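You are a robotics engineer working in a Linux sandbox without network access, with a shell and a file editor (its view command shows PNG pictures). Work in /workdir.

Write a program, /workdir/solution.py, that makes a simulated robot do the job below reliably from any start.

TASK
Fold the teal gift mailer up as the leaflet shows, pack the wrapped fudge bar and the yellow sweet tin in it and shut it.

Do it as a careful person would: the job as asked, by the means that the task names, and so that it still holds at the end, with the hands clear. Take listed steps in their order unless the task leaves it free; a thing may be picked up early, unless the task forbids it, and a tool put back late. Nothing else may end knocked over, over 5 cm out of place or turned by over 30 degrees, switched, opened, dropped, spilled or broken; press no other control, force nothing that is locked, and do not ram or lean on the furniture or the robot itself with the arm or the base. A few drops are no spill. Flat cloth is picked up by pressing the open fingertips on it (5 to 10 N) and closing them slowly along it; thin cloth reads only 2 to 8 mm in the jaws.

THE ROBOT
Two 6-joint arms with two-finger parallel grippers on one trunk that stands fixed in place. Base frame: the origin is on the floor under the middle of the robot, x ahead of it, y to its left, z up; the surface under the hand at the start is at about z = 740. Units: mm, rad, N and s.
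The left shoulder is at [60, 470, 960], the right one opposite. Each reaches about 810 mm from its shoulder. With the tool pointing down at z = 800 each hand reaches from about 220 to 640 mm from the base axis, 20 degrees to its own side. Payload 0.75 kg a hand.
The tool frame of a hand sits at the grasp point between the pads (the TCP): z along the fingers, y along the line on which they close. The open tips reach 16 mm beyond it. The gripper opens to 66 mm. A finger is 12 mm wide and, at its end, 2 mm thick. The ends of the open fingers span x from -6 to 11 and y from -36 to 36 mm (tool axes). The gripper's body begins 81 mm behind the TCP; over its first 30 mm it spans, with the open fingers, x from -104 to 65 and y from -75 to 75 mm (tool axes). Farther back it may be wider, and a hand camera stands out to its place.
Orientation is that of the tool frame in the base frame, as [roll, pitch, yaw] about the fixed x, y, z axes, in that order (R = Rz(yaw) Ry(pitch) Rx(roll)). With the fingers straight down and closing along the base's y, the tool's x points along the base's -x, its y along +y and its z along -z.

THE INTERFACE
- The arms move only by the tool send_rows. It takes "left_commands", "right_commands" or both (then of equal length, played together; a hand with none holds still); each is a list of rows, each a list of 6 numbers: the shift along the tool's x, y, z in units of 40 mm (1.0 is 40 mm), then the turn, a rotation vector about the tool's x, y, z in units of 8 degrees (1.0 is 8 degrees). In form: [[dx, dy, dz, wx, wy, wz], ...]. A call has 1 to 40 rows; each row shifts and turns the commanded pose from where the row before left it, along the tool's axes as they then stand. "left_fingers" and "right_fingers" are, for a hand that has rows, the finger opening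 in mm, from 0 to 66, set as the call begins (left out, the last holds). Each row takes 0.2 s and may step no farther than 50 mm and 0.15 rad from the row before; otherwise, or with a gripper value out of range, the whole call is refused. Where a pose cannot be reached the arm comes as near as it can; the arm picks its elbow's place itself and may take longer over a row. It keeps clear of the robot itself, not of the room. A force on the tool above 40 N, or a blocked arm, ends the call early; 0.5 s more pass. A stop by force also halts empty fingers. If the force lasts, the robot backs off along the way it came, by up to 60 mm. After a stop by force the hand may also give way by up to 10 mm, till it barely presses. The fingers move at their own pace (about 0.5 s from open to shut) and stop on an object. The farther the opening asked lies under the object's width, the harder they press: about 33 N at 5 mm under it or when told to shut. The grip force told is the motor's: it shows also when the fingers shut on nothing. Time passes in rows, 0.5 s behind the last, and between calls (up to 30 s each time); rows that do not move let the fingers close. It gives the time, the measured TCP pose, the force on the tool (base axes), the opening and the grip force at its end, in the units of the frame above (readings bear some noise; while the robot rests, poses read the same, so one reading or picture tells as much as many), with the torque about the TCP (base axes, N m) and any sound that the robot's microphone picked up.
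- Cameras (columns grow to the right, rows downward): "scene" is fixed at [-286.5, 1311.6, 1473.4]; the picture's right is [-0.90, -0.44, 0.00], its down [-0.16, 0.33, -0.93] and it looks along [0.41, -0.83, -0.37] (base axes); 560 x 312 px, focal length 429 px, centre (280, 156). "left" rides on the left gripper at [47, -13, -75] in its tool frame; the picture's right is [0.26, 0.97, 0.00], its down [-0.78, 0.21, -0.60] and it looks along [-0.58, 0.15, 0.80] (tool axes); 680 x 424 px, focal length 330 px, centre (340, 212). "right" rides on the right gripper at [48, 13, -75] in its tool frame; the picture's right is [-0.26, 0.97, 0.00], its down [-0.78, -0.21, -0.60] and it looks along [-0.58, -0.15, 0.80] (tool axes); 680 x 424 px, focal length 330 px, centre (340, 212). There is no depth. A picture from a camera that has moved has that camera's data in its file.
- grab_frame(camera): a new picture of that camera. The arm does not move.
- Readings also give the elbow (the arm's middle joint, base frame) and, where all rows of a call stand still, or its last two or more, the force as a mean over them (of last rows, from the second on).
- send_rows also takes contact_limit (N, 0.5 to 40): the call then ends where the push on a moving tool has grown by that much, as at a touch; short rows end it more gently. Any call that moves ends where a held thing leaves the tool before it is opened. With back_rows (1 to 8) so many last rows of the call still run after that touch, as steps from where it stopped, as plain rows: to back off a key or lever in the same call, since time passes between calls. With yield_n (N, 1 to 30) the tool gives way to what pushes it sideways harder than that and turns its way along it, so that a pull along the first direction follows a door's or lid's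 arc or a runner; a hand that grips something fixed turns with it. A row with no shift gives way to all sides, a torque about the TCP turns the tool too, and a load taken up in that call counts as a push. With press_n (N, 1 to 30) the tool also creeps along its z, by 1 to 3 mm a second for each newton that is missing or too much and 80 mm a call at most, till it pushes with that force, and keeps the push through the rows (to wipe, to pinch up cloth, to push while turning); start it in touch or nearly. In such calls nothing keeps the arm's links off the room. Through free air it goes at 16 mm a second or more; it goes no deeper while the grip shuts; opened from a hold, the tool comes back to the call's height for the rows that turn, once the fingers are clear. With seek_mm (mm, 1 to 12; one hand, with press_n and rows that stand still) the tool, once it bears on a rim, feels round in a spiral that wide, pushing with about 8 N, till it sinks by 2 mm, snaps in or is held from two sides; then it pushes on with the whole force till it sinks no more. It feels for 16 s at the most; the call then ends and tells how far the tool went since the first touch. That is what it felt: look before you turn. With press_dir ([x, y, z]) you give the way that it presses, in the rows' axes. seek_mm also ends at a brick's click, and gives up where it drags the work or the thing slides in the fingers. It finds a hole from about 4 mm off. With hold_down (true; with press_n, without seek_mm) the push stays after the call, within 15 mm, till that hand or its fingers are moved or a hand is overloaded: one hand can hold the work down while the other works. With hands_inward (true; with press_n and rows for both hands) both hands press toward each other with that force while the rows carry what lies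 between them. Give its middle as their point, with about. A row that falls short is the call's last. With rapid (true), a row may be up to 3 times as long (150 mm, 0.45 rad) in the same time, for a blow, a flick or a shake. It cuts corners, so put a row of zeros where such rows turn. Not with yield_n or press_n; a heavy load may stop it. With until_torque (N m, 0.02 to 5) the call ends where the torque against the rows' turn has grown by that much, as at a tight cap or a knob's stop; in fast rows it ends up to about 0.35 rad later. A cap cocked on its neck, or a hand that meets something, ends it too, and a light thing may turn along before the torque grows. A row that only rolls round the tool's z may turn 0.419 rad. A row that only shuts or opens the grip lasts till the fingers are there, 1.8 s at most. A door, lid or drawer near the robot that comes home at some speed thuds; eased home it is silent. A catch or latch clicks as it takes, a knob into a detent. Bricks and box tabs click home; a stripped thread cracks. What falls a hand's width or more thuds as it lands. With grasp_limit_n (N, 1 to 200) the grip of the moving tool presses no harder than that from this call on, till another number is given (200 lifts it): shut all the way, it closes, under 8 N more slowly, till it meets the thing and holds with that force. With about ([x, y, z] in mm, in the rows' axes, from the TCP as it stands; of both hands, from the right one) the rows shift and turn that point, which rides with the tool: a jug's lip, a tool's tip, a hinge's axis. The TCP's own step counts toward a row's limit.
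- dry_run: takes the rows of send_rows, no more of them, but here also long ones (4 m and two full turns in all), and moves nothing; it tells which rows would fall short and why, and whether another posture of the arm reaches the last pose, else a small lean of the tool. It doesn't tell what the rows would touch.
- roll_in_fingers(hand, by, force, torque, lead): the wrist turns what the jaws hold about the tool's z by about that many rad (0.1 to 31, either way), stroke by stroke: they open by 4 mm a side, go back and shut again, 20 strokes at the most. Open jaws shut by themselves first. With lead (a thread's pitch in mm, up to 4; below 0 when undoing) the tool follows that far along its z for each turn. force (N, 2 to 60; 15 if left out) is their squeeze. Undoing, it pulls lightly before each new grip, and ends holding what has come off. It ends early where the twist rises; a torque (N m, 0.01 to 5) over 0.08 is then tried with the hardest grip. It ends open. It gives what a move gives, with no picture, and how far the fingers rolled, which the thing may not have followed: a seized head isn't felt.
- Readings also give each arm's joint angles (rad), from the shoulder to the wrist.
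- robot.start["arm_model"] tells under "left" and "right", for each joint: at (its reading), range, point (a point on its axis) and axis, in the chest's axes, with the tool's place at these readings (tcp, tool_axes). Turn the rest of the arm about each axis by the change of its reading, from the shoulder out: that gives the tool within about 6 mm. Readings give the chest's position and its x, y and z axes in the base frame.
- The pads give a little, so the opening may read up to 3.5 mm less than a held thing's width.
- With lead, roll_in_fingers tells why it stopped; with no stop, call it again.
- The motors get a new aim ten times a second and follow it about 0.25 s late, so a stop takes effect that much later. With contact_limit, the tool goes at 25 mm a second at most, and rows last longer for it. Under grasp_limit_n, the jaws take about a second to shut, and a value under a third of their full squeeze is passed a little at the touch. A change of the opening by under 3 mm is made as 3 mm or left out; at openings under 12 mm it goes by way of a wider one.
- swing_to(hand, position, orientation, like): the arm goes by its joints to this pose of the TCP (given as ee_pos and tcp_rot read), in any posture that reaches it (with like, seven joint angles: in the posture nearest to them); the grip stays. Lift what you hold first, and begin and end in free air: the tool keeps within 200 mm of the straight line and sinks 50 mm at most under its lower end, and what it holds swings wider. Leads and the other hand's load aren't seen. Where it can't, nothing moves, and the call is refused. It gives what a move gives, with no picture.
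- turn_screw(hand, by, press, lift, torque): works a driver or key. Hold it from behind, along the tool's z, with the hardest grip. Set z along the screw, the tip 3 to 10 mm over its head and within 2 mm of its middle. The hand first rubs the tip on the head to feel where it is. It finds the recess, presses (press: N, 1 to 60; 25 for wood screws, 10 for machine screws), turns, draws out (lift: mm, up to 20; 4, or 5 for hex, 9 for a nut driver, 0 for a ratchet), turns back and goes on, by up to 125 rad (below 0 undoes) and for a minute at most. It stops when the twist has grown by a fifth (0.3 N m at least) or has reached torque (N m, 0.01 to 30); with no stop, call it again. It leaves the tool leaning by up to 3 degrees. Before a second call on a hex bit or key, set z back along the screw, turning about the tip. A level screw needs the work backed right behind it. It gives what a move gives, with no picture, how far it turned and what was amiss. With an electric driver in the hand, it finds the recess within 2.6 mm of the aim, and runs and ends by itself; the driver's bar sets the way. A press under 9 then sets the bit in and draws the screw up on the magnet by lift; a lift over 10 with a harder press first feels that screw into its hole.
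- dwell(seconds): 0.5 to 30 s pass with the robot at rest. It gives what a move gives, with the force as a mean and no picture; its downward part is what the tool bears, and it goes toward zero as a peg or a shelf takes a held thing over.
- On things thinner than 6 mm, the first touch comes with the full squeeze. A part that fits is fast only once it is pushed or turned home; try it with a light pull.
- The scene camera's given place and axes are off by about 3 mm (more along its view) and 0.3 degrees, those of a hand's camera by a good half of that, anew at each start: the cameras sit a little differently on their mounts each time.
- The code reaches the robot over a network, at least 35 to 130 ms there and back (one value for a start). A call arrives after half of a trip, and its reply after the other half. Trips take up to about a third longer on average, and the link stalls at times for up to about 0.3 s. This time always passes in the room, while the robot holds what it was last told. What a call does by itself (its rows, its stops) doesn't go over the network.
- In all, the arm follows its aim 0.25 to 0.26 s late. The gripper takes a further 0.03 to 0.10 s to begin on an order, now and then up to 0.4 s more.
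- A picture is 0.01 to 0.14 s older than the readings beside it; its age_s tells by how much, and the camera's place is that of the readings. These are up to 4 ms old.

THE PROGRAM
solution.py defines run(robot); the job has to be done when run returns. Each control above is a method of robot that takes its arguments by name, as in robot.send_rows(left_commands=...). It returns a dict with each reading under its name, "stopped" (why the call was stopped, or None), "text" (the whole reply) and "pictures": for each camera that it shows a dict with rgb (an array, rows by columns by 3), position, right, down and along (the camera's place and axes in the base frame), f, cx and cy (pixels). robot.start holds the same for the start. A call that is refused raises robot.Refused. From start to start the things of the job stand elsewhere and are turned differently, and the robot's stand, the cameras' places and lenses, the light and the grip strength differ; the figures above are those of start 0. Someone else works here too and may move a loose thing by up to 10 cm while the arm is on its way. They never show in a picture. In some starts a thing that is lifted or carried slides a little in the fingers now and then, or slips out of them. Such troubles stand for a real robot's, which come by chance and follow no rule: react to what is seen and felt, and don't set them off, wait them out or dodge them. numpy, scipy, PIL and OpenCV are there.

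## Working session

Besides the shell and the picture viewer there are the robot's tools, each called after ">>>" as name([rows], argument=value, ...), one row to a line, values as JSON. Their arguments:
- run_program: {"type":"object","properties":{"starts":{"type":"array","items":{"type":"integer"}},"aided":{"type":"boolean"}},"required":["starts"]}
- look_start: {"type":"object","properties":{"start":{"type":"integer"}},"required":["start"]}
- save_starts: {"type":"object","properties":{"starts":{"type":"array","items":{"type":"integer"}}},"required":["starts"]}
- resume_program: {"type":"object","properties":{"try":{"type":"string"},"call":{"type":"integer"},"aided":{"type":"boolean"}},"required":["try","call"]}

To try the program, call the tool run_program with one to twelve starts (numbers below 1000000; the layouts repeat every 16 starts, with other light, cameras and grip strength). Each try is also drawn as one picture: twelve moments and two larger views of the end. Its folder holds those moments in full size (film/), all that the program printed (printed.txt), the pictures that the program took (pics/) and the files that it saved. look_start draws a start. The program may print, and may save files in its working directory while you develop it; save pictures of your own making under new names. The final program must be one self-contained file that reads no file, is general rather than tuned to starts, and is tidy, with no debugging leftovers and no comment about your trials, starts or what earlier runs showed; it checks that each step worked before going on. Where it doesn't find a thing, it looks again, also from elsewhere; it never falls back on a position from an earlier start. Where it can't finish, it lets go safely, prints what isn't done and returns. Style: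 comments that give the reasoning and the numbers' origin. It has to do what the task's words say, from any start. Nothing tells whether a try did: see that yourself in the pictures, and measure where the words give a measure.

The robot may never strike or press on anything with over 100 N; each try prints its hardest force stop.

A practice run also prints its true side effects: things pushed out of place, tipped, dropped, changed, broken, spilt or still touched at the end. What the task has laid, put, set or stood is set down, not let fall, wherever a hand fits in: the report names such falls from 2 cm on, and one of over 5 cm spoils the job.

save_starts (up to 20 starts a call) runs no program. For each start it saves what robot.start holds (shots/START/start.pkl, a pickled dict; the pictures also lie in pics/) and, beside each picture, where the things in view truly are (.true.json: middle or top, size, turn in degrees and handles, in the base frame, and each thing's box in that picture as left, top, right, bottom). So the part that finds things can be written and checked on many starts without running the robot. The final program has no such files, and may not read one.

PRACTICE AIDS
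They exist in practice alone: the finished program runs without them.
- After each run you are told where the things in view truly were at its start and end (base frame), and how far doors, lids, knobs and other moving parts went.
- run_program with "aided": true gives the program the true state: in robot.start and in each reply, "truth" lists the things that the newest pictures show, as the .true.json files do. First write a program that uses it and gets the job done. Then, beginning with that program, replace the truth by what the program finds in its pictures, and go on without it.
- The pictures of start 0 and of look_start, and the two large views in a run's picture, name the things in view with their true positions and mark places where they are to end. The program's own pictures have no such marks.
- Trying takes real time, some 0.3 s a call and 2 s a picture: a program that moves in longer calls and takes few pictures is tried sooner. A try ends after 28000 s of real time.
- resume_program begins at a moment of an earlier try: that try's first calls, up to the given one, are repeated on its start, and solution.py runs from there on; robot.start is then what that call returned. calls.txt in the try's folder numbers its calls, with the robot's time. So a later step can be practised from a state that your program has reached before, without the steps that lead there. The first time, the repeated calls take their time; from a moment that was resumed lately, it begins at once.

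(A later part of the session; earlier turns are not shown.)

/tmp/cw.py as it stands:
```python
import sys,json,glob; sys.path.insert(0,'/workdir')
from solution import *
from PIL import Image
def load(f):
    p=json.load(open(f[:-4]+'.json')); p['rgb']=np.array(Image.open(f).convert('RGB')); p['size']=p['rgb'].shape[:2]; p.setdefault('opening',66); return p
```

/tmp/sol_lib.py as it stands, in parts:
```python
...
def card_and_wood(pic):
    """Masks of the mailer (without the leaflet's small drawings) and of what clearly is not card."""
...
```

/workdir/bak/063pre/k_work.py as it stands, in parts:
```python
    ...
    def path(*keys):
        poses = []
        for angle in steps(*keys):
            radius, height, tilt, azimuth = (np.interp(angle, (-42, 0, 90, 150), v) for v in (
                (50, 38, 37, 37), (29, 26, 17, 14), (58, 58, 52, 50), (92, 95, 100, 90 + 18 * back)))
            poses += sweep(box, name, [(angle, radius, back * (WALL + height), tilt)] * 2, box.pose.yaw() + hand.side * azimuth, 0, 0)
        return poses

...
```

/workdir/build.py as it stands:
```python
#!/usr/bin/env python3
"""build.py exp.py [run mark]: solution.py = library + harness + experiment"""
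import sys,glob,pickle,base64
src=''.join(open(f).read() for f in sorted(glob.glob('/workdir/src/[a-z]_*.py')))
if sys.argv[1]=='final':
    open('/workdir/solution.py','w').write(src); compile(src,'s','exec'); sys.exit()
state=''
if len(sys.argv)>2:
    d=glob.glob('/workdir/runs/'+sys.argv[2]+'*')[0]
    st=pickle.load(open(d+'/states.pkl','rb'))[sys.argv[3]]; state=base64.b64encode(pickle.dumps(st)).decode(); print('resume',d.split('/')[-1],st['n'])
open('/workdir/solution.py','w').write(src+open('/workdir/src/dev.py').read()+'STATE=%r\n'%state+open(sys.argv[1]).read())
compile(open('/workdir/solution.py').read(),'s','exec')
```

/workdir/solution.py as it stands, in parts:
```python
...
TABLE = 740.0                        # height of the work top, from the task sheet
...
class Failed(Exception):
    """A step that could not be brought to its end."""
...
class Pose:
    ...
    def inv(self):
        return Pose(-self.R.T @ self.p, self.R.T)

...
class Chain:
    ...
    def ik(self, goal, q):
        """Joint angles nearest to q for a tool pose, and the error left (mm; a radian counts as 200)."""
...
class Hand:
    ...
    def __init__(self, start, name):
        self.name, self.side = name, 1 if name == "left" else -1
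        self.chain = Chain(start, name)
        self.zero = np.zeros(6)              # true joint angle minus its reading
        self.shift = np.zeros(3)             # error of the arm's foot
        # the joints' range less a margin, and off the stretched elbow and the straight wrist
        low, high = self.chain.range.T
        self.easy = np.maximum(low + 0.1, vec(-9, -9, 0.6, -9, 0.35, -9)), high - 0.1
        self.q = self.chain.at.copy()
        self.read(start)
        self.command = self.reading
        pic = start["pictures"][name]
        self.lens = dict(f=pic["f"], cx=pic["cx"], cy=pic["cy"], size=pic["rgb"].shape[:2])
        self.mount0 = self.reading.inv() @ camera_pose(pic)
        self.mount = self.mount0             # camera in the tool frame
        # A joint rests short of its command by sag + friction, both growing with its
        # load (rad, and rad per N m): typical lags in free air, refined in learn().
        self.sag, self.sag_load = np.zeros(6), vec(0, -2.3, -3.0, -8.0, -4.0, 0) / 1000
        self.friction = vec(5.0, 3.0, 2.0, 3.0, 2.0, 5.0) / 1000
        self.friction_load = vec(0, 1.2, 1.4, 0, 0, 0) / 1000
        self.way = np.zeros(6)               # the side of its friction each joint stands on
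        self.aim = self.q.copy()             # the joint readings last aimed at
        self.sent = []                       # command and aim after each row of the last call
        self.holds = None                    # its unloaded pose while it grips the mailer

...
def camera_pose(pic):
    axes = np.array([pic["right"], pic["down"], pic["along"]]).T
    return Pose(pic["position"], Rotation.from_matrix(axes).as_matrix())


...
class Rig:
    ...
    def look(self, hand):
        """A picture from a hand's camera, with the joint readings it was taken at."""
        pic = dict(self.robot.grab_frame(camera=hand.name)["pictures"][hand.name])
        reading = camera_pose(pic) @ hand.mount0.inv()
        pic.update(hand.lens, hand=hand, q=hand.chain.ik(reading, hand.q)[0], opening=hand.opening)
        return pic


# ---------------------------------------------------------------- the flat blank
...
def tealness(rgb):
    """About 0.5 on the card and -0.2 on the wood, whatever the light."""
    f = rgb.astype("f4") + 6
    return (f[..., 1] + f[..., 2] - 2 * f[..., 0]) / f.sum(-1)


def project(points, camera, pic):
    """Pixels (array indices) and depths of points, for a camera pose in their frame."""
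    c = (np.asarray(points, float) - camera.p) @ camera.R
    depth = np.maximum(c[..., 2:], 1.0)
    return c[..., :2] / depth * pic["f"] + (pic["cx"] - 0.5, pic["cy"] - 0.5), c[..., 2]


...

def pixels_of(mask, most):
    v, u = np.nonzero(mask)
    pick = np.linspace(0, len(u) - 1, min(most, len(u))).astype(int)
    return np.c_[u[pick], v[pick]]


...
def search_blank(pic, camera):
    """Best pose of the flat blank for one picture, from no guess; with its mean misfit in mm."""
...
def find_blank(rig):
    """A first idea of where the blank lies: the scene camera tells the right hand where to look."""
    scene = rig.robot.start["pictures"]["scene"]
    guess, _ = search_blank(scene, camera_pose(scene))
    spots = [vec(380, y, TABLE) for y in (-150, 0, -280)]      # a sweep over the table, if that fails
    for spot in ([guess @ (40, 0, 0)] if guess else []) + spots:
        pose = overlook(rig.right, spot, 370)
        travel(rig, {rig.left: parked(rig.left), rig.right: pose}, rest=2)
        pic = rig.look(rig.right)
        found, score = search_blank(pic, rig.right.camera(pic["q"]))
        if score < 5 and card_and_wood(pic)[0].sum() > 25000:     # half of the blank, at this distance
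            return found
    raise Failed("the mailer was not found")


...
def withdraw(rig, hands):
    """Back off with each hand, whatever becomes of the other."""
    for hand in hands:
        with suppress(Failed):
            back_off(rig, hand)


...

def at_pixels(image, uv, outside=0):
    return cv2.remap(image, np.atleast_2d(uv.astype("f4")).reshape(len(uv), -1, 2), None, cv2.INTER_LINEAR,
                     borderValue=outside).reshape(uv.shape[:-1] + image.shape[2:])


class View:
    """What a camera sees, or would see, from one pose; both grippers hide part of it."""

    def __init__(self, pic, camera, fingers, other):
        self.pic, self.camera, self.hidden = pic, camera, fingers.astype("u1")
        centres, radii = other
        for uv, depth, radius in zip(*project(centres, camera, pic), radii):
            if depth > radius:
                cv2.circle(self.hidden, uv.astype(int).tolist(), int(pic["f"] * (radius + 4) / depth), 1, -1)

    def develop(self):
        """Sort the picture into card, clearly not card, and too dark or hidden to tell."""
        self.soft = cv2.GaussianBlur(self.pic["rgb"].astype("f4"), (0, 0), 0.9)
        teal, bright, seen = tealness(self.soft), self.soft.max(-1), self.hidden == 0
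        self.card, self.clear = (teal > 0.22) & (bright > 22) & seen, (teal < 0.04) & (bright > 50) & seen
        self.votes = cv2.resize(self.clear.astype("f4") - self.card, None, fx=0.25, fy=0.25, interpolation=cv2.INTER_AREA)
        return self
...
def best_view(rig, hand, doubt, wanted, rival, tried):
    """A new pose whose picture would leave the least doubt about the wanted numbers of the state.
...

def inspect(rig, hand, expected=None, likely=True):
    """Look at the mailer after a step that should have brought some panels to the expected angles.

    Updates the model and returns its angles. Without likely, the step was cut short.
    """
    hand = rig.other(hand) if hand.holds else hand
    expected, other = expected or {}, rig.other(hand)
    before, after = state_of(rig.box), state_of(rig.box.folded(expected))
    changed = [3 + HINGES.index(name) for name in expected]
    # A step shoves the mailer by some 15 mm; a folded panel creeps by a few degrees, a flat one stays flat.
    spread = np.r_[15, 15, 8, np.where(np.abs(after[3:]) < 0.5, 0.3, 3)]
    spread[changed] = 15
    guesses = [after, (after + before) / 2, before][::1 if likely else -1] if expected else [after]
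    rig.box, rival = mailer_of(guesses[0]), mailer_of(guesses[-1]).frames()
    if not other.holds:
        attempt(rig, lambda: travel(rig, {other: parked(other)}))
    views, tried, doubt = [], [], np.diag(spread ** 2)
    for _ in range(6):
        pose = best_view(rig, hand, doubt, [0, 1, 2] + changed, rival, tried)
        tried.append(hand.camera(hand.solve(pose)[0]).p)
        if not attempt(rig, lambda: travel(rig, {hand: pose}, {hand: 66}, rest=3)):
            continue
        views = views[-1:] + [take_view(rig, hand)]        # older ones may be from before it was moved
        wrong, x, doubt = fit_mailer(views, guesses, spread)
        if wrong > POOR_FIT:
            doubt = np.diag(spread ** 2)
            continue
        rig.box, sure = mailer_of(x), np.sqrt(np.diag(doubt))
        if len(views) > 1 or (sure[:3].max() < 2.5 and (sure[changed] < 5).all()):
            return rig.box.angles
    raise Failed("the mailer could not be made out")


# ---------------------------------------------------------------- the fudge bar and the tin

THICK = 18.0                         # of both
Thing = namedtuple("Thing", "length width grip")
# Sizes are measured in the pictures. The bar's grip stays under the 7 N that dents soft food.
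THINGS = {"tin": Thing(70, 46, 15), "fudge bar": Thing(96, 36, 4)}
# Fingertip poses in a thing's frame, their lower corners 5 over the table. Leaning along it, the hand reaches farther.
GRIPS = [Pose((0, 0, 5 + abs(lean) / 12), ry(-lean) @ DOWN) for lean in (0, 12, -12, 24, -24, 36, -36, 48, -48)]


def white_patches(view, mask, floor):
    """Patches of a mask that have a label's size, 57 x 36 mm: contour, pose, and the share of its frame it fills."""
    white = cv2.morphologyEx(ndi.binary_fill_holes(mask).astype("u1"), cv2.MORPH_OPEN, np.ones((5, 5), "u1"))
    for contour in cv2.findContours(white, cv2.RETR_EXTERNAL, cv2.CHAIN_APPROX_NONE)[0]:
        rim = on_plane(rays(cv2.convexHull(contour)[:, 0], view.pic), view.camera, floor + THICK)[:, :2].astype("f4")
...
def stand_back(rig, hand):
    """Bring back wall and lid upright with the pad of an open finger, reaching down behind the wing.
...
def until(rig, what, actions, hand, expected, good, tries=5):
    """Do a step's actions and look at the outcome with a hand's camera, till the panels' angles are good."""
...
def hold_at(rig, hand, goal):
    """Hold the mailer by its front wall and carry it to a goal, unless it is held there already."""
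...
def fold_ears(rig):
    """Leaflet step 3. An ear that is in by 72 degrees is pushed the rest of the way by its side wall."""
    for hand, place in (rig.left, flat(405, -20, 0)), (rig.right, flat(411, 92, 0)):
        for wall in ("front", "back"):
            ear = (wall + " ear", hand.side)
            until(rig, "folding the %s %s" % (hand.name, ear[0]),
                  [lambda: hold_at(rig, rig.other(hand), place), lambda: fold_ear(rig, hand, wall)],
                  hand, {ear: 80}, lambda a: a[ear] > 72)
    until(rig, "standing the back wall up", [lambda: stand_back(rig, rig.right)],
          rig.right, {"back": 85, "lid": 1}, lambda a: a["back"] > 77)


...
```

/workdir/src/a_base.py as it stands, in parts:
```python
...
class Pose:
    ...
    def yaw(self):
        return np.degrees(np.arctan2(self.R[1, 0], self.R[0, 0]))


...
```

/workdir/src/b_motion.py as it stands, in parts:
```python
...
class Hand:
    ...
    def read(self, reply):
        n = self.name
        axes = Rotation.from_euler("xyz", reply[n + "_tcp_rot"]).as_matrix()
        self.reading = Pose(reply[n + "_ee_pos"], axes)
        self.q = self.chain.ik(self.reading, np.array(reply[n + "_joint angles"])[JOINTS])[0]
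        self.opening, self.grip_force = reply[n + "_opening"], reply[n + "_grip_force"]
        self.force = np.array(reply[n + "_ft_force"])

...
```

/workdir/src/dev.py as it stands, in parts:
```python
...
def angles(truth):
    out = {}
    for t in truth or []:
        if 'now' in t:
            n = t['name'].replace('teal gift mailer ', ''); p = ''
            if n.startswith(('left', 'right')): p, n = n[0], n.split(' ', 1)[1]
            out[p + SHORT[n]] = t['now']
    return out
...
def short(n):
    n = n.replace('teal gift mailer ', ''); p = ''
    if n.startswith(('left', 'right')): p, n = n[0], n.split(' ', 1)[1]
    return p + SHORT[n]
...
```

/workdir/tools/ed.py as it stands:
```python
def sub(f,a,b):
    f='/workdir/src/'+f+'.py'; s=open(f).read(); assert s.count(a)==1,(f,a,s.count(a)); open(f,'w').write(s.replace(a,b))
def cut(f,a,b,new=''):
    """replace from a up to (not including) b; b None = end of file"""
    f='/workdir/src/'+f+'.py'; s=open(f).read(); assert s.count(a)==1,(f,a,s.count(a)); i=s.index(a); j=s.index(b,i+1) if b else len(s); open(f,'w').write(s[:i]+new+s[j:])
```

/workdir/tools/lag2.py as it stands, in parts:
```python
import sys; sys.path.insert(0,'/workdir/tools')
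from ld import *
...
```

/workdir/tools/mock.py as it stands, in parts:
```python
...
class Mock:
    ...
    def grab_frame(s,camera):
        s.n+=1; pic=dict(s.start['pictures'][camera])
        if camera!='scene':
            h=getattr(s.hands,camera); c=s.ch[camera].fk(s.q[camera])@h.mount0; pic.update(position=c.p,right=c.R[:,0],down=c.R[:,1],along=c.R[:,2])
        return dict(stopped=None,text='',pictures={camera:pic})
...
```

```bash
cd /workdir && cat > /tmp/e1.py <<'EOF'
import sys; sys.path.insert(0,'/workdir/tools')
from ed import *
sub('c_blank','''def pixels_of(mask, most):''','''def at_pixels(image, uv, outside=0):
    return cv2.remap(image, np.atleast_2d(uv.astype("f4")).reshape(len(uv), -1, 2), None, cv2.INTER_LINEAR,
                     borderValue=outside).reshape(uv.shape[:-1] + image.shape[2:])


def red_gain(pic):
    """What makes up for a camera's cold colour cast, or None if its picture shows too little of the work top.

    In neutral light, the wood's red is at least 0.63 of its green and blue together.
    """
    top = np.mgrid[250:601:5, -300:301:5, TABLE:TABLE + 1].reshape(3, -1).T
    colours = at_pixels(pic["rgb"].astype("f4"), project(top, camera_pose(pic), pic)[0])
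    wood = colours[(colours[:, 0] > 70) & (tealness(colours) < 0.2)]
    return max(0.63 * np.median(wood[:, 1:].sum(1) / wood[:, 0]), 1) if len(wood) > 400 else None


def balanced(pic, gain):
    return dict(pic, rgb=pic["rgb"] * np.array([gain or 1, 1, 1], "f4"))


def pixels_of(mask, most):''')
sub('g_sight','''def at_pixels(image, uv, outside=0):
    return cv2.remap(image, np.atleast_2d(uv.astype("f4")).reshape(len(uv), -1, 2), None, cv2.INTER_LINEAR,
                     borderValue=outside).reshape(uv.shape[:-1] + image.shape[2:])


''','')
sub('c_blank','''    """About 0.5 on the card and -0.2 on the wood, whatever the light."""''','''    """About 0.5 on the card and -0.2 on the wood, however bright the light."""''')
sub('b_motion','''        self.mount = self.mount0             # camera in the tool frame
''','''        self.mount = self.mount0             # camera in the tool frame
        self.red = None                      # its gain for red, once it has seen the work top
''')
sub('b_motion','''        pic = dict(self.robot.grab_frame(camera=hand.name)["pictures"][hand.name])
        reading = camera_pose(pic) @ hand.mount0.inv()
        pic.update(hand.lens, hand=hand, q=hand.chain.ik(reading, hand.q)[0], opening=hand.opening)
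        return pic
''','''        pic = dict(self.robot.grab_frame(camera=hand.name)["pictures"][hand.name])
        reading = camera_pose(pic) @ hand.mount0.inv()
        pic.update(hand.lens, hand=hand, q=hand.chain.ik(reading, hand.q)[0], opening=hand.opening)
        hand.red = hand.red or red_gain(pic)
        return balanced(pic, hand.red)
''')
sub('d_survey','''    guess, _ = search_blank(scene, camera_pose(scene))''','''    guess, _ = search_blank(balanced(scene, red_gain(scene)), camera_pose(scene))''')
sub('g_sight','''def inspect(rig, hand, expected=None, likely=True):
    """Look at the mailer after a step that should have brought some panels to the expected angles.

    Updates the model and returns its angles. Without likely, the step was cut short.
    """
    hand = rig.other(hand) if hand.holds else hand
    expected, other = expected or {}, rig.other(hand)
    before''','''def make_out(rig, hand, expected, likely, looks):
    """Fit the model to a hand's pictures, each from a new side, till it explains them."""
    other = rig.other(hand)
    before''')
sub('g_sight','''    for _ in range(6):
        pose = best_view(''','''    for _ in range(looks):
        pose = best_view(''')
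sub('g_sight','''    raise Failed("the mailer could not be made out")
''','''    raise Failed("the mailer could not be made out")


def inspect(rig, hand, expected=None, likely=True):
    """Look at the mailer after a step that should have brought some panels to the expected angles.

    Updates the model and returns its angles. Without likely, the step was cut short.
    """
    hand, box = rig.other(hand) if hand.holds else hand, rig.box
    if rig.other(hand).holds:
        with suppress(Failed):
            return make_out(rig, hand, expected or {}, likely, 4)
        # The model lies flat, but a mailer can hang askew in the fingers. Let go, it settles on the table.
        withdraw(rig, [rig.other(hand)])
        rig.box = box
    return make_out(rig, hand, expected or {}, likely, 6)
''')
sub('m_job','''    until(rig, "standing the back wall up", [lambda: stand_back(rig, rig.right)],
          rig.right,''','''    until(rig, "standing the back wall up", [lambda: hold_at(rig, rig.left, place), lambda: stand_back(rig, rig.right)],
          rig.right,''')
EOF
python3 /tmp/e1.py && ./build.py final && awk 'length>125' solution.py | wc -l && grep -n "inspect\|at_pixels\|\.look\|rgb" src/dev.py; ls runs/096_start128/pics runs/096_start128; ls shots | wc -l; ls shots/128 2>/dev/null
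```

```text
0
128:    if not hasattr(v, 'kept'): v.kept = dict(png=cv2.imencode('.png', v.pic['rgb'])[1], lens={k: v.pic[k] for k in ('f','cx','cy')}, camera=(v.camera.p, v.camera.R), hidden=cv2.imencode('.png', v.hidden)[1])
runs/096_start128:
calls.txt
film
film.png
pics
printed.txt
solution.py

runs/096_start128/pics:
000_left.json
000_left.png
000_right.json
000_right.png
000_scene.json
000_scene.png
003_right.json
003_right.png
006_right.json
006_right.png
008_right.json
008_right.png
19
```

```bash
cd /workdir && cat > /tmp/t1.py <<'EOF'
exec(open('/tmp/cw.py').read())
for n in ('000_scene','003_right','006_right','008_right'):
    p=load('runs/096_start128/pics/%s.png'%n)
    g=red_gain(p)
    for q in (p,balanced(p,g)):
        f,s=search_blank(q,camera_pose(p))
        print(n,g and round(g,3),f and (np.round(f.p),round(f.yaw())),round(s,2),card_and_wood(q)[0].sum(),card_and_wood(q)[1].sum(), q['rgb'].dtype)
import os
for d in sorted(glob.glob('runs/096_*')+glob.glob('runs/089_*')+glob.glob('runs/064_*')):
    out=[]
    fs=sorted(glob.glob(d+'/pics/*.png'))
    for cam in ('scene','right','left'):
        l=[f for f in fs if cam in os.path.basename(f) and (cam=='scene' or not os.path.basename(f).startswith('000'))][:3]
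        out.append([ (lambda g: g and round(float(g),2))(red_gain(load(f))) for f in l])
    print(d[5:],out)
EOF
python3 /tmp/t1.py
```

```text
000_scene 1.151 None inf 8962 44611 uint8
000_scene 1.151 (array([ 424., -166.,  740.]), -35) 2.07 8577 69621 float32
003_right 1.184 (array([ 434., -141.,  740.]), -35) 0.75 65451 43861 uint8
003_right 1.184 (array([ 431., -147.,  740.]), -34) 2.0 64751 115554 float32
006_right 1.165 None inf 30563 85356 uint8
006_right 1.165 (array([ 428., -147.,  740.]), -35) 2.86 29967 160728 float32
008_right 1.191 None inf 58770 46359 uint8
008_right 1.191 (array([ 432., -147.,  740.]), -35) 1.81 58003 112452 float32
064_start100 [[1.0], [1.0, 1.02, 1.0], [1.0, 1.0, None]]
064_start101 [[1.0], [1.0, 1.0, 1.0], [1.0, 1.0, None]]
064_start102 [[1.0], [1.0, 1.0, 1.0], [1.0, 1.0, 1.0]]
064_start103 [[1.0], [1.0, 1.0, 1.0], [1.0, 1.0, None]]
064_start104 [[1.06], [1.02, 1.02, None], [1.03, 1.04, 1.03]]
064_start105 [[1.01], [1.03, 1.05, 1.04], [1.02, 1.01, 1.01]]
064_start106 [[1.0], [1.0, 1.0, None], [1.05, 1.05, 1.05]]
064_start107 [[1.0], [1.03, None, 1.05], [1.03, 1.04, 1.04]]
064_start108 [[1.0], [1.0, 1.0, 1.0], [1.0, 1.0, 1.0]]
064_start109 [[1.0], [1.03, None, None], [1.01, 1.0, 1.01]]
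064_start110 [[1.0], [1.0, 1.0, None], [1.0, None, 1.04]]
064_start111 [[1.0], [1.09, None, None], [1.08, 1.08, 1.08]]
089_start112 [[1.01], [1.05, 1.03, 1.03], [1.0, 1.0, 1.0]]
089_start113 [[1.0], [1.0, 1.0, 1.0], [None, None, None]]
089_start114 [[1.0], [1.0, 1.0, None], [1.0, None, 1.0]]
089_start115 [[1.0], [1.0, 1.0, None], [1.03, 1.04, 1.04]]
089_start116 [[1.0], [1.04, 1.06, 1.04], [1.06, 1.05, None]]
089_start117 [[1.01], [1.02, 1.02, 1.01], [None, None, 1.03]]
089_start118 [[1.0], [1.0, None, 1.0], [None, 1.04, 1.04]]
089_start119 [[1.0], [1.0, 1.0, 1.0], [1.05, 1.05, None]]
089_start120 [[1.01], [1.0, 1.0, None], [1.0, 1.0, 1.0]]
089_start121 [[1.02], [1.03, 1.03, 1.03], [1.01, 1.01, 1.01]]
089_start122 [[1.04], [1.0, 1.03, 1.14], [1.07, 1.08, None]]
089_start123 [[1.0], [1.0, None, None], [1.01, 1.0, 1.0]]
096_start124 [[1.0], [1.03, 1.02, None], [1.02, 1.02, None]]
096_start125 [[1.0], [1.0, 1.0, 1.0], [1.0, 1.0, 1.0]]
096_start126 [[1.03], [1.03, None, None], [1.01, 1.01, None]]
096_start127 [[1.0], [1.0, None, None], [1.0, 1.0, 1.0]]
096_start128 [[1.15], [1.18, 1.17, 1.19], []]
096_start129 [[1.0], [1.04, 1.03, 1.02], [None, None, None]]
096_start130 [[1.03], [1.04, 1.03, None], [1.0, None, 1.02]]
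096_start131 [[1.0], [1.0, 1.0, None], [1.0, 1.0, 1.0]]
096_start132 [[1.0], [1.01, 1.05, 1.01], [1.01, 1.0, None]]
096_start133 [[1.02], [1.01, 1.01, 1.01], [1.02, 1.03, 1.03]]
096_start134 [[1.0], [1.0, None, 1.0], [1.0, 1.0, 1.0]]
096_start135 [[1.0], [1.0, 1.0, 1.0], [None, 1.0, 1.0]]
```

```bash
cd /workdir && sed -i "s/cv2.imencode('.png', v.pic\['rgb'\])/cv2.imencode('.png', v.pic['rgb'].clip(0,255).astype('u1'))/" src/dev.py && ./build.py final && python3 -m pyflakes solution.py 2>&1 | head; grep -c "development harness" solution.py; sed -n '/^def make_out/,/^# -----/p' solution.py; cp -r src bak/097; cp solution.py bak/solution_097.py
```

```text
python3.13: No module named pyflakes
0
def make_out(rig, hand, expected, likely, looks):
    """Fit the model to a hand's pictures, each from a new side, till it explains them."""
    other = rig.other(hand)
    before, after = state_of(rig.box), state_of(rig.box.folded(expected))
    changed = [3 + HINGES.index(name) for name in expected]
    # A step shoves the mailer by some 15 mm; a folded panel creeps by a few degrees, a flat one stays flat.
    spread = np.r_[15, 15, 8, np.where(np.abs(after[3:]) < 0.5, 0.3, 3)]
    spread[changed] = 15
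    guesses = [after, (after + before) / 2, before][::1 if likely else -1] if expected else [after]
    rig.box, rival = mailer_of(guesses[0]), mailer_of(guesses[-1]).frames()
    if not other.holds:
        attempt(rig, lambda: travel(rig, {other: parked(other)}))
    views, tried, doubt = [], [], np.diag(spread ** 2)
    for _ in range(looks):
        pose = best_view(rig, hand, doubt, [0, 1, 2] + changed, rival, tried)
        tried.append(hand.camera(hand.solve(pose)[0]).p)
        if not attempt(rig, lambda: travel(rig, {hand: pose}, {hand: 66}, rest=3)):
            continue
        views = views[-1:] + [take_view(rig, hand)]        # older ones may be from before it was moved
        wrong, x, doubt = fit_mailer(views, guesses, spread)
        if wrong > POOR_FIT:
            doubt = np.diag(spread ** 2)
            continue
        rig.box, sure = mailer_of(x), np.sqrt(np.diag(doubt))
        if len(views) > 1 or (sure[:3].max() < 2.5 and (sure[changed] < 5).all()):
            return rig.box.angles
    raise Failed("the mailer could not be made out")


def inspect(rig, hand, expected=None, likely=True):
    """Look at the mailer after a step that should have brought some panels to the expected angles.

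    Updates the model and returns its angles. Without likely, the step was cut short.
    """
    hand, box = rig.other(hand) if hand.holds else hand, rig.box
    if rig.other(hand).holds:
        with suppress(Failed):
            return make_out(rig, hand, expected or {}, likely, 4)
        # The model lies flat, but a mailer can hang askew in the fingers. Let go, it settles on the table.
        withdraw(rig, [rig.other(hand)])
        rig.box = box
    return make_out(rig, hand, expected or {}, likely, 6)


# ---------------------------------------------------------------- the fudge bar and the tin
```

>>> run_program(starts=[127,128,136,137,138,139,140,141,142,143,144,145])

```text
start 127: the program ran to its end; ended at 1161 s after 509 calls; force stops 0; side effects: none; picture: runs/097_start127/film.png
truly, at the start (base frame, mm): teal gift mailer middle [388.0, -135.0, 741.0], turned -111.0 degrees; wrapped fudge bar middle [275.0, 212.0, 749.0], turned -3.0 degrees; teal gift mailer inside top [391.0, -137.0, 743.0], turned -111.0 degrees; yellow sweet tin middle [561.0, 72.0, 749.0], turned -17.0 degrees; teal gift mailer front wall middle [310.0, -105.0, 741.0], turned to 0.0 degrees (shut 90.0, open 0.0); teal gift mailer right front ear middle [271.0, -206.0, 741.0], turned to -0.0 degrees (shut 90.0, open 0.0); teal gift mailer right outer wall middle [344.0, -246.0, 741.0], turned to -0.0 degrees (shut 90.0, open 0.0); teal gift mailer right wall top middle [332.0, -278.0, 741.0], turned to 0.0 degrees (shut 90.0, open 0.0); teal gift mailer back wall middle [466.0, -166.0, 741.0], turned to -0.0 degrees (shut 90.0, open 0.0); teal gift mailer left front ear middle [350.0, -4.0, 741.0], turned to -0.0 degrees (shut 90.0, open 0.0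); teal gift mailer right inner wall middle [320.0, -309.0, 741.0], turned to 0.0 degrees (shut 90.0, open 0.0); teal gift mailer right back ear middle [425.0, -266.0, 741.0], turned to 0.0 degrees (shut 90.0, open 0.0); teal gift mailer left outer wall middle [431.0, -25.0, 741.0], turned to -0.0 degrees (shut 90.0, open 0.0); teal gift mailer left wall top middle [443.0, 7.0, 741.0], turned to 0.0 degrees (shut 90.0, open 0.0); teal gift mailer left back ear middle [504.0, -64.0, 741.0], turned to 0.0 degrees (shut 90.0, open 0.0); teal gift mailer lid middle [543.0, -196.0, 741.0], turned to -0.0 degrees (shut 90.0, open 0.0)
truly, at the end (base frame, mm): teal gift mailer left wall top middle [379.0, 178.0, 803.0], turned to 86.9 degrees (shut 90.0, open 0.0); teal gift mailer left front ear middle [348.0, 179.0, 771.0], turned to 89.5 degrees (shut 90.0, open 0.0); teal gift mailer left lid wing middle [379.0, 169.0, 778.0], turned to 90.8 degrees (shut 90.0, open 0.0); teal gift mailer left outer wall middle [379.0, 181.0, 772.0], turned to 89.6 degrees (shut 90.0, open 0.0); teal gift mailer lid middle [374.0, 93.0, 800.0], turned to 91.3 degrees (shut 90.0, open 0.0); teal gift mailer left inner wall middle [379.0, 174.0, 773.0], turned to 92.5 degrees (shut 90.0, open 0.0); teal gift mailer front wall middle [320.0, 96.0, 772.0], turned to 89.2 degrees (shut 90.0, open 0.0); teal gift mailer tuck flap middle [323.0, 96.0, 771.0], turned to 88.2 degrees (shut 90.0, open 0.0); teal gift mailer back wall middle [427.0, 90.0, 772.0], turned to 91.2 degrees (shut 90.0, open 0.0); teal gift mailer right wall top middle [369.0, 8.0, 802.0], turned to 94.9 degrees (shut 90.0, open 0.0); teal gift mailer right lid wing middle [370.0, 16.0, 778.0], turned to 91.4 degrees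 (shut 90.0, open 0.0); teal gift mailer right inner wall middle [369.0, 11.0, 772.0], turned to 85.2 degrees (shut 90.0, open 0.0); teal gift mailer right outer wall middle [369.0, 4.0, 772.0], turned to 89.6 degrees (shut 90.0, open 0.0); leaflet middle [549.0, -580.0, 873.0], turned -98.0 degrees
truly, parts that move: teal gift mailer front wall turns from 90 (shut) to 0 (open) degrees: 0 at the start, 0 to 151.7 on the way, 89.2 at the end; teal gift mailer right front ear turns from 90 (shut) to 0 (open) degrees: -0 at the start, -47 to 152.2 on the way, 89.5 at the end; teal gift mailer right outer wall turns from 90 (shut) to 0 (open) degrees: -0 at the start, -0 to 90.4 on the way, 89.6 at the end; teal gift mailer right wall top turns from 90 (shut) to 0 (open) degrees: 0 at the start, -0.1 to 99.3 on the way, 94.9 at the end; teal gift mailer back wall turns from 90 (shut) to 0 (open) degrees: -0 at the start, -0 to 151.2 on the way, 91.2 at the end; teal gift mailer left front ear turns from 90 (shut) to 0 (open) degrees: -0 at the start, -47 to 166 on the way, 89.5 at the end; teal gift mailer right inner wall turns from 90 (shut) to 0 (open) degrees: 0 at the start, 0 to 110.3 on the way, 85.2 at the end; teal gift mailer right back ear turns from 90 (shut) to 0 (open) degrees: 0 at the start, -37.1 to 157.3 on the way, 89.5 at the end
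The mailer is folded, packed and shut.

start 128: the program ran to its end; ended at 1172 s after 517 calls; force stops 0; side effects: none; picture: runs/097_start128/film.png
truly, at the start (base frame, mm): teal gift mailer middle [428.0, -168.0, 741.0], turned -125.0 degrees; wrapped fudge bar middle [351.0, 206.0, 749.0], turned 28.0 degrees; teal gift mailer inside top [431.0, -170.0, 743.0], turned -125.0 degrees; yellow sweet tin middle [446.0, 108.0, 749.0], turned 41.0 degrees; teal gift mailer right outer wall middle [359.0, -265.0, 741.0], turned to -0.0 degrees (shut 90.0, open 0.0); teal gift mailer right front ear middle [298.0, -209.0, 741.0], turned to -0.0 degrees (shut 90.0, open 0.0); teal gift mailer right wall top middle [339.0, -293.0, 741.0], turned to 0.0 degrees (shut 90.0, open 0.0); teal gift mailer front wall middle [359.0, -120.0, 741.0], turned to 0.0 degrees (shut 90.0, open 0.0); teal gift mailer right inner wall middle [320.0, -320.0, 741.0], turned to 0.0 degrees (shut 90.0, open 0.0); teal gift mailer right back ear middle [432.0, -304.0, 741.0], turned to 0.0 degrees (shut 90.0, open 0.0); teal gift mailer back wall middle [496.0, -217.0, 741.0], turned to -0.0 degrees (shut 90.0, open 0.0); teal gift mailer left front ear middle [423.0, -32.0, 741.0], turned to -0.0 degrees (shut 90.0, open 0.0); teal gift mailer right lid wing middle [506.0, -346.0, 741.0], turned to 0.0 degrees (shut 90.0, open 0.0); teal gift mailer left outer wall middle [497.0, -71.0, 741.0], turned to -0.0 degrees (shut 90.0, open 0.0); teal gift mailer lid middle [564.0, -264.0, 741.0], turned to -0.0 degrees (shut 90.0, open 0.0); teal gift mailer left back ear middle [558.0, -127.0, 741.0], turned to 0.0 degrees (shut 90.0, open 0.0)
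truly, at the end (base frame, mm): teal gift mailer left wall top middle [380.0, 184.0, 803.0], turned to 88.1 degrees (shut 90.0, open 0.0); teal gift mailer lid middle [376.0, 99.0, 800.0], turned to 91.3 degrees (shut 90.0, open 0.0); teal gift mailer left outer wall middle [380.0, 187.0, 772.0], turned to 89.5 degrees (shut 90.0, open 0.0); teal gift mailer left inner wall middle [380.0, 180.0, 773.0], turned to 91.3 degrees (shut 90.0, open 0.0); teal gift mailer front wall middle [322.0, 101.0, 772.0], turned to 89.2 degrees (shut 90.0, open 0.0); teal gift mailer tuck flap middle [325.0, 101.0, 771.0], turned to 88.2 degrees (shut 90.0, open 0.0); teal gift mailer back wall middle [429.0, 96.0, 772.0], turned to 91.2 degrees (shut 90.0, open 0.0); teal gift mailer right wall top middle [372.0, 14.0, 802.0], turned to 92.8 degrees (shut 90.0, open 0.0); teal gift mailer right lid wing middle [373.0, 23.0, 778.0], turned to 92.1 degrees (shut 90.0, open 0.0); teal gift mailer right inner wall middle [372.0, 17.0, 772.0], turned to 86.5 degrees (shut 90.0, open 0.0); teal gift mailer right outer wall middle [372.0, 10.0, 772.0], turned to 89.6 degrees (shut 90.0, open 0.0); leaflet middle [580.0, -599.0, 873.0], turned -102.0 degrees
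truly, parts that move: teal gift mailer right outer wall turns from 90 (shut) to 0 (open) degrees: -0 at the start, -0.1 to 90.4 on the way, 89.6 at the end; teal gift mailer right front ear turns from 90 (shut) to 0 (open) degrees: -0 at the start, -42 to 157.3 on the way, 89.5 at the end; teal gift mailer right wall top turns from 90 (shut) to 0 (open) degrees: 0 at the start, -0.4 to 99.4 on the way, 92.8 at the end; teal gift mailer front wall turns from 90 (shut) to 0 (open) degrees: 0 at the start, 0 to 150.4 on the way, 89.2 at the end; teal gift mailer right inner wall turns from 90 (shut) to 0 (open) degrees: 0 at the start, 0 to 117.5 on the way, 86.5 at the end; teal gift mailer right back ear turns from 90 (shut) to 0 (open) degrees: 0 at the start, -40.7 to 159.9 on the way, 89.5 at the end; teal gift mailer back wall turns from 90 (shut) to 0 (open) degrees: -0 at the start, -0 to 152.3 on the way, 91.2 at the end; teal gift mailer left front ear turns from 90 (shut) to 0 (open) degrees: -0 at the start, -42 to 152.2 on the way, 89.5 at the end
The mailer is folded, packed and shut.

start 136: the program ran to its end; ended at 1076 s after 475 calls; force stops 0; side effects: none; picture: runs/097_start136/film.png
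truly, at the start (base frame, mm): teal gift mailer middle [327.0, -101.0, 741.0], turned -84.0 degrees; wrapped fudge bar middle [305.0, 221.0, 749.0], turned -18.0 degrees; teal gift mailer inside top [331.0, -100.0, 743.0], turned -84.0 degrees; yellow sweet tin middle [497.0, 180.0, 749.0], turned -5.0 degrees; teal gift mailer left inner wall middle [309.0, 84.0, 741.0], turned to 0.0 degrees (shut 90.0, open 0.0); teal gift mailer back wall middle [411.0, -92.0, 741.0], turned to -0.0 degrees (shut 90.0, open 0.0); teal gift mailer front wall middle [244.0, -109.0, 741.0], turned to 0.0 degrees (shut 90.0, open 0.0); teal gift mailer right outer wall middle [339.0, -219.0, 741.0], turned to -0.0 degrees (shut 90.0, open 0.0); teal gift mailer left wall top middle [312.0, 51.0, 741.0], turned to 0.0 degrees (shut 90.0, open 0.0); teal gift mailer right back ear middle [420.0, -200.0, 741.0], turned to 0.0 degrees (shut 90.0, open 0.0); teal gift mailer left back ear middle [399.0, 16.0, 741.0], turned to 0.0 degrees (shut 90.0, open 0.0); teal gift mailer right front ear middle [256.0, -217.0, 741.0], turned to -0.0 degrees (shut 90.0, open 0.0); teal gift mailer right wall top middle [343.0, -253.0, 741.0], turned to 0.0 degrees (shut 90.0, open 0.0); teal gift mailer left outer wall middle [315.0, 18.0, 741.0], turned to -0.0 degrees (shut 90.0, open 0.0); teal gift mailer left lid wing middle [483.0, 15.0, 741.0], turned to 0.0 degrees (shut 90.0, open 0.0); teal gift mailer left front ear middle [234.0, -1.0, 741.0], turned to -0.0 degrees (shut 90.0, open 0.0)
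truly, at the end (base frame, mm): teal gift mailer left wall top middle [372.0, 188.0, 803.0], turned to 86.9 degrees (shut 90.0, open 0.0); teal gift mailer lid middle [369.0, 102.0, 800.0], turned to 91.3 degrees (shut 90.0, open 0.0); teal gift mailer left outer wall middle [372.0, 191.0, 772.0], turned to 89.6 degrees (shut 90.0, open 0.0); teal gift mailer left inner wall middle [372.0, 184.0, 773.0], turned to 92.4 degrees (shut 90.0, open 0.0); teal gift mailer front wall middle [315.0, 104.0, 772.0], turned to 89.2 degrees (shut 90.0, open 0.0); teal gift mailer tuck flap middle [318.0, 104.0, 771.0], turned to 88.2 degrees (shut 90.0, open 0.0); teal gift mailer back wall middle [422.0, 101.0, 772.0], turned to 91.2 degrees (shut 90.0, open 0.0); teal gift mailer right wall top middle [367.0, 17.0, 802.0], turned to 93.6 degrees (shut 90.0, open 0.0); teal gift mailer right lid wing middle [368.0, 27.0, 778.0], turned to 94.2 degrees (shut 90.0, open 0.0); teal gift mailer right inner wall middle [367.0, 21.0, 772.0], turned to 85.8 degrees (shut 90.0, open 0.0); teal gift mailer right outer wall middle [366.0, 14.0, 772.0], turned to 89.6 degrees (shut 90.0, open 0.0); leaflet middle [532.0, -599.0, 873.0], turned -78.0 degrees
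truly, parts that move: teal gift mailer left inner wall turns from 90 (shut) to 0 (open) degrees: 0 at the start, -0.1 to 118.7 on the way, 92.4 at the end; teal gift mailer back wall turns from 90 (shut) to 0 (open) degrees: -0 at the start, -0 to 150.4 on the way, 91.2 at the end; teal gift mailer front wall turns from 90 (shut) to 0 (open) degrees: 0 at the start, 0 to 149.8 on the way, 89.2 at the end; teal gift mailer right outer wall turns from 90 (shut) to 0 (open) degrees: -0 at the start, -0 to 90.4 on the way, 89.6 at the end; teal gift mailer left wall top turns from 90 (shut) to 0 (open) degrees: 0 at the start, 0 to 99.6 on the way, 86.9 at the end; teal gift mailer right back ear turns from 90 (shut) to 0 (open) degrees: 0 at the start, -34 to 158.4 on the way, 89.5 at the end; teal gift mailer left back ear turns from 90 (shut) to 0 (open) degrees: 0 at the start, -34 to 152.1 on the way, 89.5 at the end; teal gift mailer right front ear turns from 90 (shut) to 0 (open) degrees: -0 at the start, -39.3 to 156.6 on the way, 89.5 at the end
The mailer is folded, packed and shut.

start 137: the program ran to its end; ended at 1076 s after 492 calls; force stops 0; side effects: none; picture: runs/097_start137/film.png
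truly, at the start (base frame, mm): teal gift mailer middle [316.0, -120.0, 741.0], turned -73.0 degrees; wrapped fudge bar middle [336.0, 177.0, 749.0], turned 16.0 degrees; teal gift mailer inside top [320.0, -119.0, 743.0], turned -73.0 degrees; yellow sweet tin middle [525.0, 184.0, 749.0], turned 1.0 degrees; teal gift mailer back wall middle [396.0, -96.0, 741.0], turned to -0.0 degrees (shut 90.0, open 0.0); teal gift mailer front wall middle [236.0, -145.0, 741.0], turned to 0.0 degrees (shut 90.0, open 0.0); teal gift mailer left outer wall middle [281.0, -6.0, 741.0], turned to -0.0 degrees (shut 90.0, open 0.0); teal gift mailer right outer wall middle [351.0, -234.0, 741.0], turned to -0.0 degrees (shut 90.0, open 0.0); teal gift mailer left inner wall middle [261.0, 58.0, 741.0], turned to 0.0 degrees (shut 90.0, open 0.0); teal gift mailer left back ear middle [363.0, 8.0, 741.0], turned to 0.0 degrees (shut 90.0, open 0.0); teal gift mailer right back ear middle [427.0, -200.0, 741.0], turned to 0.0 degrees (shut 90.0, open 0.0); teal gift mailer left lid wing middle [446.0, 24.0, 741.0], turned to 0.0 degrees (shut 90.0, open 0.0); teal gift mailer left front ear middle [205.0, -41.0, 741.0], turned to -0.0 degrees (shut 90.0, open 0.0); teal gift mailer lid middle [475.0, -71.0, 741.0], turned to -0.0 degrees (shut 90.0, open 0.0); teal gift mailer right front ear middle [269.0, -248.0, 741.0], turned to -0.0 degrees (shut 90.0, open 0.0); teal gift mailer left wall top middle [271.0, 26.0, 741.0], turned to 0.0 degrees (shut 90.0, open 0.0)
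truly, at the end (base frame, mm): teal gift mailer left wall top middle [376.0, 178.0, 803.0], turned to 88.0 degrees (shut 90.0, open 0.0); teal gift mailer left lid wing middle [376.0, 169.0, 778.0], turned to 91.1 degrees (shut 90.0, open 0.0); teal gift mailer left outer wall middle [376.0, 181.0, 772.0], turned to 89.5 degrees (shut 90.0, open 0.0); teal gift mailer lid middle [373.0, 93.0, 800.0], turned to 91.4 degrees (shut 90.0, open 0.0); teal gift mailer left inner wall middle [376.0, 174.0, 773.0], turned to 91.4 degrees (shut 90.0, open 0.0); teal gift mailer front wall middle [319.0, 94.0, 772.0], turned to 89.2 degrees (shut 90.0, open 0.0); teal gift mailer tuck flap middle [322.0, 94.0, 771.0], turned to 88.2 degrees (shut 90.0, open 0.0); teal gift mailer back wall middle [426.0, 91.0, 772.0], turned to 91.2 degrees (shut 90.0, open 0.0); teal gift mailer right wall top middle [370.0, 8.0, 802.0], turned to 93.6 degrees (shut 90.0, open 0.0); teal gift mailer right inner wall middle [371.0, 11.0, 772.0], turned to 85.7 degrees (shut 90.0, open 0.0); teal gift mailer right outer wall middle [370.0, 4.0, 772.0], turned to 89.6 degrees (shut 90.0, open 0.0); leaflet middle [621.0, -547.0, 873.0], turned -98.0 degrees
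truly, parts that move: teal gift mailer back wall turns from 90 (shut) to 0 (open) degrees: -0 at the start, -0 to 151.1 on the way, 91.2 at the end; teal gift mailer front wall turns from 90 (shut) to 0 (open) degrees: 0 at the start, 0 to 152.5 on the way, 89.2 at the end; teal gift mailer left outer wall turns from 90 (shut) to 0 (open) degrees: -0 at the start, -0 to 90.4 on the way, 89.5 at the end; teal gift mailer right outer wall turns from 90 (shut) to 0 (open) degrees: -0 at the start, -0 to 90.4 on the way, 89.6 at the end; teal gift mailer left inner wall turns from 90 (shut) to 0 (open) degrees: 0 at the start, -0.1 to 111.1 on the way, 91.4 at the end; teal gift mailer left back ear turns from 90 (shut) to 0 (open) degrees: 0 at the start, -36.7 to 157.5 on the way, 89.5 at the end; teal gift mailer right back ear turns from 90 (shut) to 0 (open) degrees: 0 at the start, -36.7 to 160.4 on the way, 89.5 at the end; teal gift mailer left lid wing turns from 90 (shut) to 0 (open) degrees: 0 at the start, -15.1 to 172 on the way, 91.1 at the end
The mailer is folded, packed and shut.

start 138: the program ran to its end; ended at 1104 s after 499 calls; force stops 0; side effects: none; picture: runs/097_start138/film.png
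truly, at the start (base frame, mm): teal gift mailer middle [269.0, -87.0, 741.0], turned -93.0 degrees; wrapped fudge bar middle [333.0, 211.0, 749.0], turned 22.0 degrees; teal gift mailer inside top [273.0, -87.0, 743.0], turned -93.0 degrees; yellow sweet tin middle [429.0, 111.0, 749.0], turned 6.0 degrees; teal gift mailer left inner wall middle [277.0, 99.0, 741.0], turned to 0.0 degrees (shut 90.0, open 0.0); teal gift mailer left wall top middle [276.0, 66.0, 741.0], turned to 0.0 degrees (shut 90.0, open 0.0); teal gift mailer left outer wall middle [274.0, 32.0, 741.0], turned to -0.0 degrees (shut 90.0, open 0.0); teal gift mailer left back ear middle [356.0, 18.0, 741.0], turned to 0.0 degrees (shut 90.0, open 0.0); teal gift mailer left lid wing middle [440.0, 5.0, 741.0], turned to 0.0 degrees (shut 90.0, open 0.0); teal gift mailer left front ear middle [191.0, 25.0, 741.0], turned to -0.0 degrees (shut 90.0, open 0.0); teal gift mailer front wall middle [185.0, -83.0, 741.0], turned to -0.0 degrees (shut 90.0, open 0.0); teal gift mailer right outer wall middle [264.0, -206.0, 741.0], turned to -0.0 degrees (shut 90.0, open 0.0); teal gift mailer back wall middle [353.0, -91.0, 741.0], turned to -0.0 degrees (shut 90.0, open 0.0); teal gift mailer right front ear middle [182.0, -191.0, 741.0], turned to -0.0 degrees (shut 90.0, open 0.0); teal gift mailer right back ear middle [347.0, -199.0, 741.0], turned to 0.0 degrees (shut 90.0, open 0.0); teal gift mailer right wall top middle [262.0, -239.0, 741.0], turned to 0.0 degrees (shut 90.0, open 0.0)
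truly, at the end (base frame, mm): teal gift mailer left wall top middle [371.0, 182.0, 803.0], turned to 85.7 degrees (shut 90.0, open 0.0); teal gift mailer left lid wing middle [371.0, 174.0, 778.0], turned to 90.5 degrees (shut 90.0, open 0.0); teal gift mailer lid middle [368.0, 97.0, 800.0], turned to 91.3 degrees (shut 90.0, open 0.0); teal gift mailer left outer wall middle [371.0, 185.0, 772.0], turned to 89.6 degrees (shut 90.0, open 0.0); teal gift mailer left inner wall middle [370.0, 178.0, 773.0], turned to 93.6 degrees (shut 90.0, open 0.0); teal gift mailer front wall middle [314.0, 99.0, 772.0], turned to 89.2 degrees (shut 90.0, open 0.0); teal gift mailer tuck flap middle [317.0, 99.0, 771.0], turned to 88.3 degrees (shut 90.0, open 0.0); teal gift mailer back wall middle [420.0, 95.0, 772.0], turned to 91.2 degrees (shut 90.0, open 0.0); teal gift mailer right wall top middle [364.0, 12.0, 802.0], turned to 93.7 degrees (shut 90.0, open 0.0); teal gift mailer right inner wall middle [365.0, 16.0, 772.0], turned to 85.6 degrees (shut 90.0, open 0.0); teal gift mailer right outer wall middle [364.0, 8.0, 772.0], turned to 89.6 degrees (shut 90.0, open 0.0); leaflet middle [579.0, -583.0, 873.0], turned -79.0 degrees
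truly, parts that move: teal gift mailer left inner wall turns from 90 (shut) to 0 (open) degrees: 0 at the start, -0.1 to 116.4 on the way, 93.6 at the end; teal gift mailer left wall top turns from 90 (shut) to 0 (open) degrees: 0 at the start, 0 to 99.7 on the way, 85.7 at the end; teal gift mailer left outer wall turns from 90 (shut) to 0 (open) degrees: -0 at the start, -0.1 to 90.4 on the way, 89.6 at the end; teal gift mailer left back ear turns from 90 (shut) to 0 (open) degrees: 0 at the start, -31.6 to 158.8 on the way, 89.5 at the end; teal gift mailer left lid wing turns from 90 (shut) to 0 (open) degrees: 0 at the start, -10.1 to 172 on the way, 90.5 at the end; teal gift mailer left front ear turns from 90 (shut) to 0 (open) degrees: -0 at the start, -38.3 to 157.5 on the way, 89.5 at the end; teal gift mailer front wall turns from 90 (shut) to 0 (open) degrees: -0 at the start, -0 to 149.5 on the way, 89.2 at the end; teal gift mailer right outer wall turns from 90 (shut) to 0 (open) degrees: -0 at the start, -0 to 90.4 on the way, 89.6 at the end
The mailer is folded, packed and shut.

start 139: the program ran to its end; ended at 952 s after 464 calls; force stops 1, the hardest at 48 N; side effects: none; picture: runs/097_start139/film.png
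truly, at the start (base frame, mm): teal gift mailer middle [287.0, -144.0, 741.0], turned -103.0 degrees; wrapped fudge bar middle [329.0, 167.0, 749.0], turned 12.0 degrees; teal gift mailer inside top [291.0, -145.0, 743.0], turned -103.0 degrees; yellow sweet tin middle [569.0, 105.0, 749.0], turned -5.0 degrees; teal gift mailer right back ear middle [342.0, -269.0, 741.0], turned to 0.0 degrees (shut 90.0, open 0.0); teal gift mailer back wall middle [369.0, -164.0, 741.0], turned to -0.0 degrees (shut 90.0, open 0.0); teal gift mailer right lid wing middle [426.0, -280.0, 741.0], turned to 0.0 degrees (shut 90.0, open 0.0); teal gift mailer right outer wall middle [259.0, -260.0, 741.0], turned to -0.0 degrees (shut 90.0, open 0.0); teal gift mailer lid middle [449.0, -183.0, 741.0], turned to -0.0 degrees (shut 90.0, open 0.0); teal gift mailer right wall top middle [251.0, -293.0, 741.0], turned to 0.0 degrees (shut 90.0, open 0.0); teal gift mailer right inner wall middle [244.0, -325.0, 741.0], turned to 0.0 degrees (shut 90.0, open 0.0); teal gift mailer right front ear middle [181.0, -231.0, 741.0], turned to -0.0 degrees (shut 90.0, open 0.0); teal gift mailer left back ear middle [392.0, -58.0, 741.0], turned to 0.0 degrees (shut 90.0, open 0.0); teal gift mailer front wall middle [205.0, -125.0, 741.0], turned to -0.0 degrees (shut 90.0, open 0.0); teal gift mailer tuck flap middle [525.0, -201.0, 741.0], turned to -0.0 degrees (shut 90.0, open 0.0); teal gift mailer left lid wing middle [472.0, -86.0, 741.0], turned to 0.0 degrees (shut 90.0, open 0.0)
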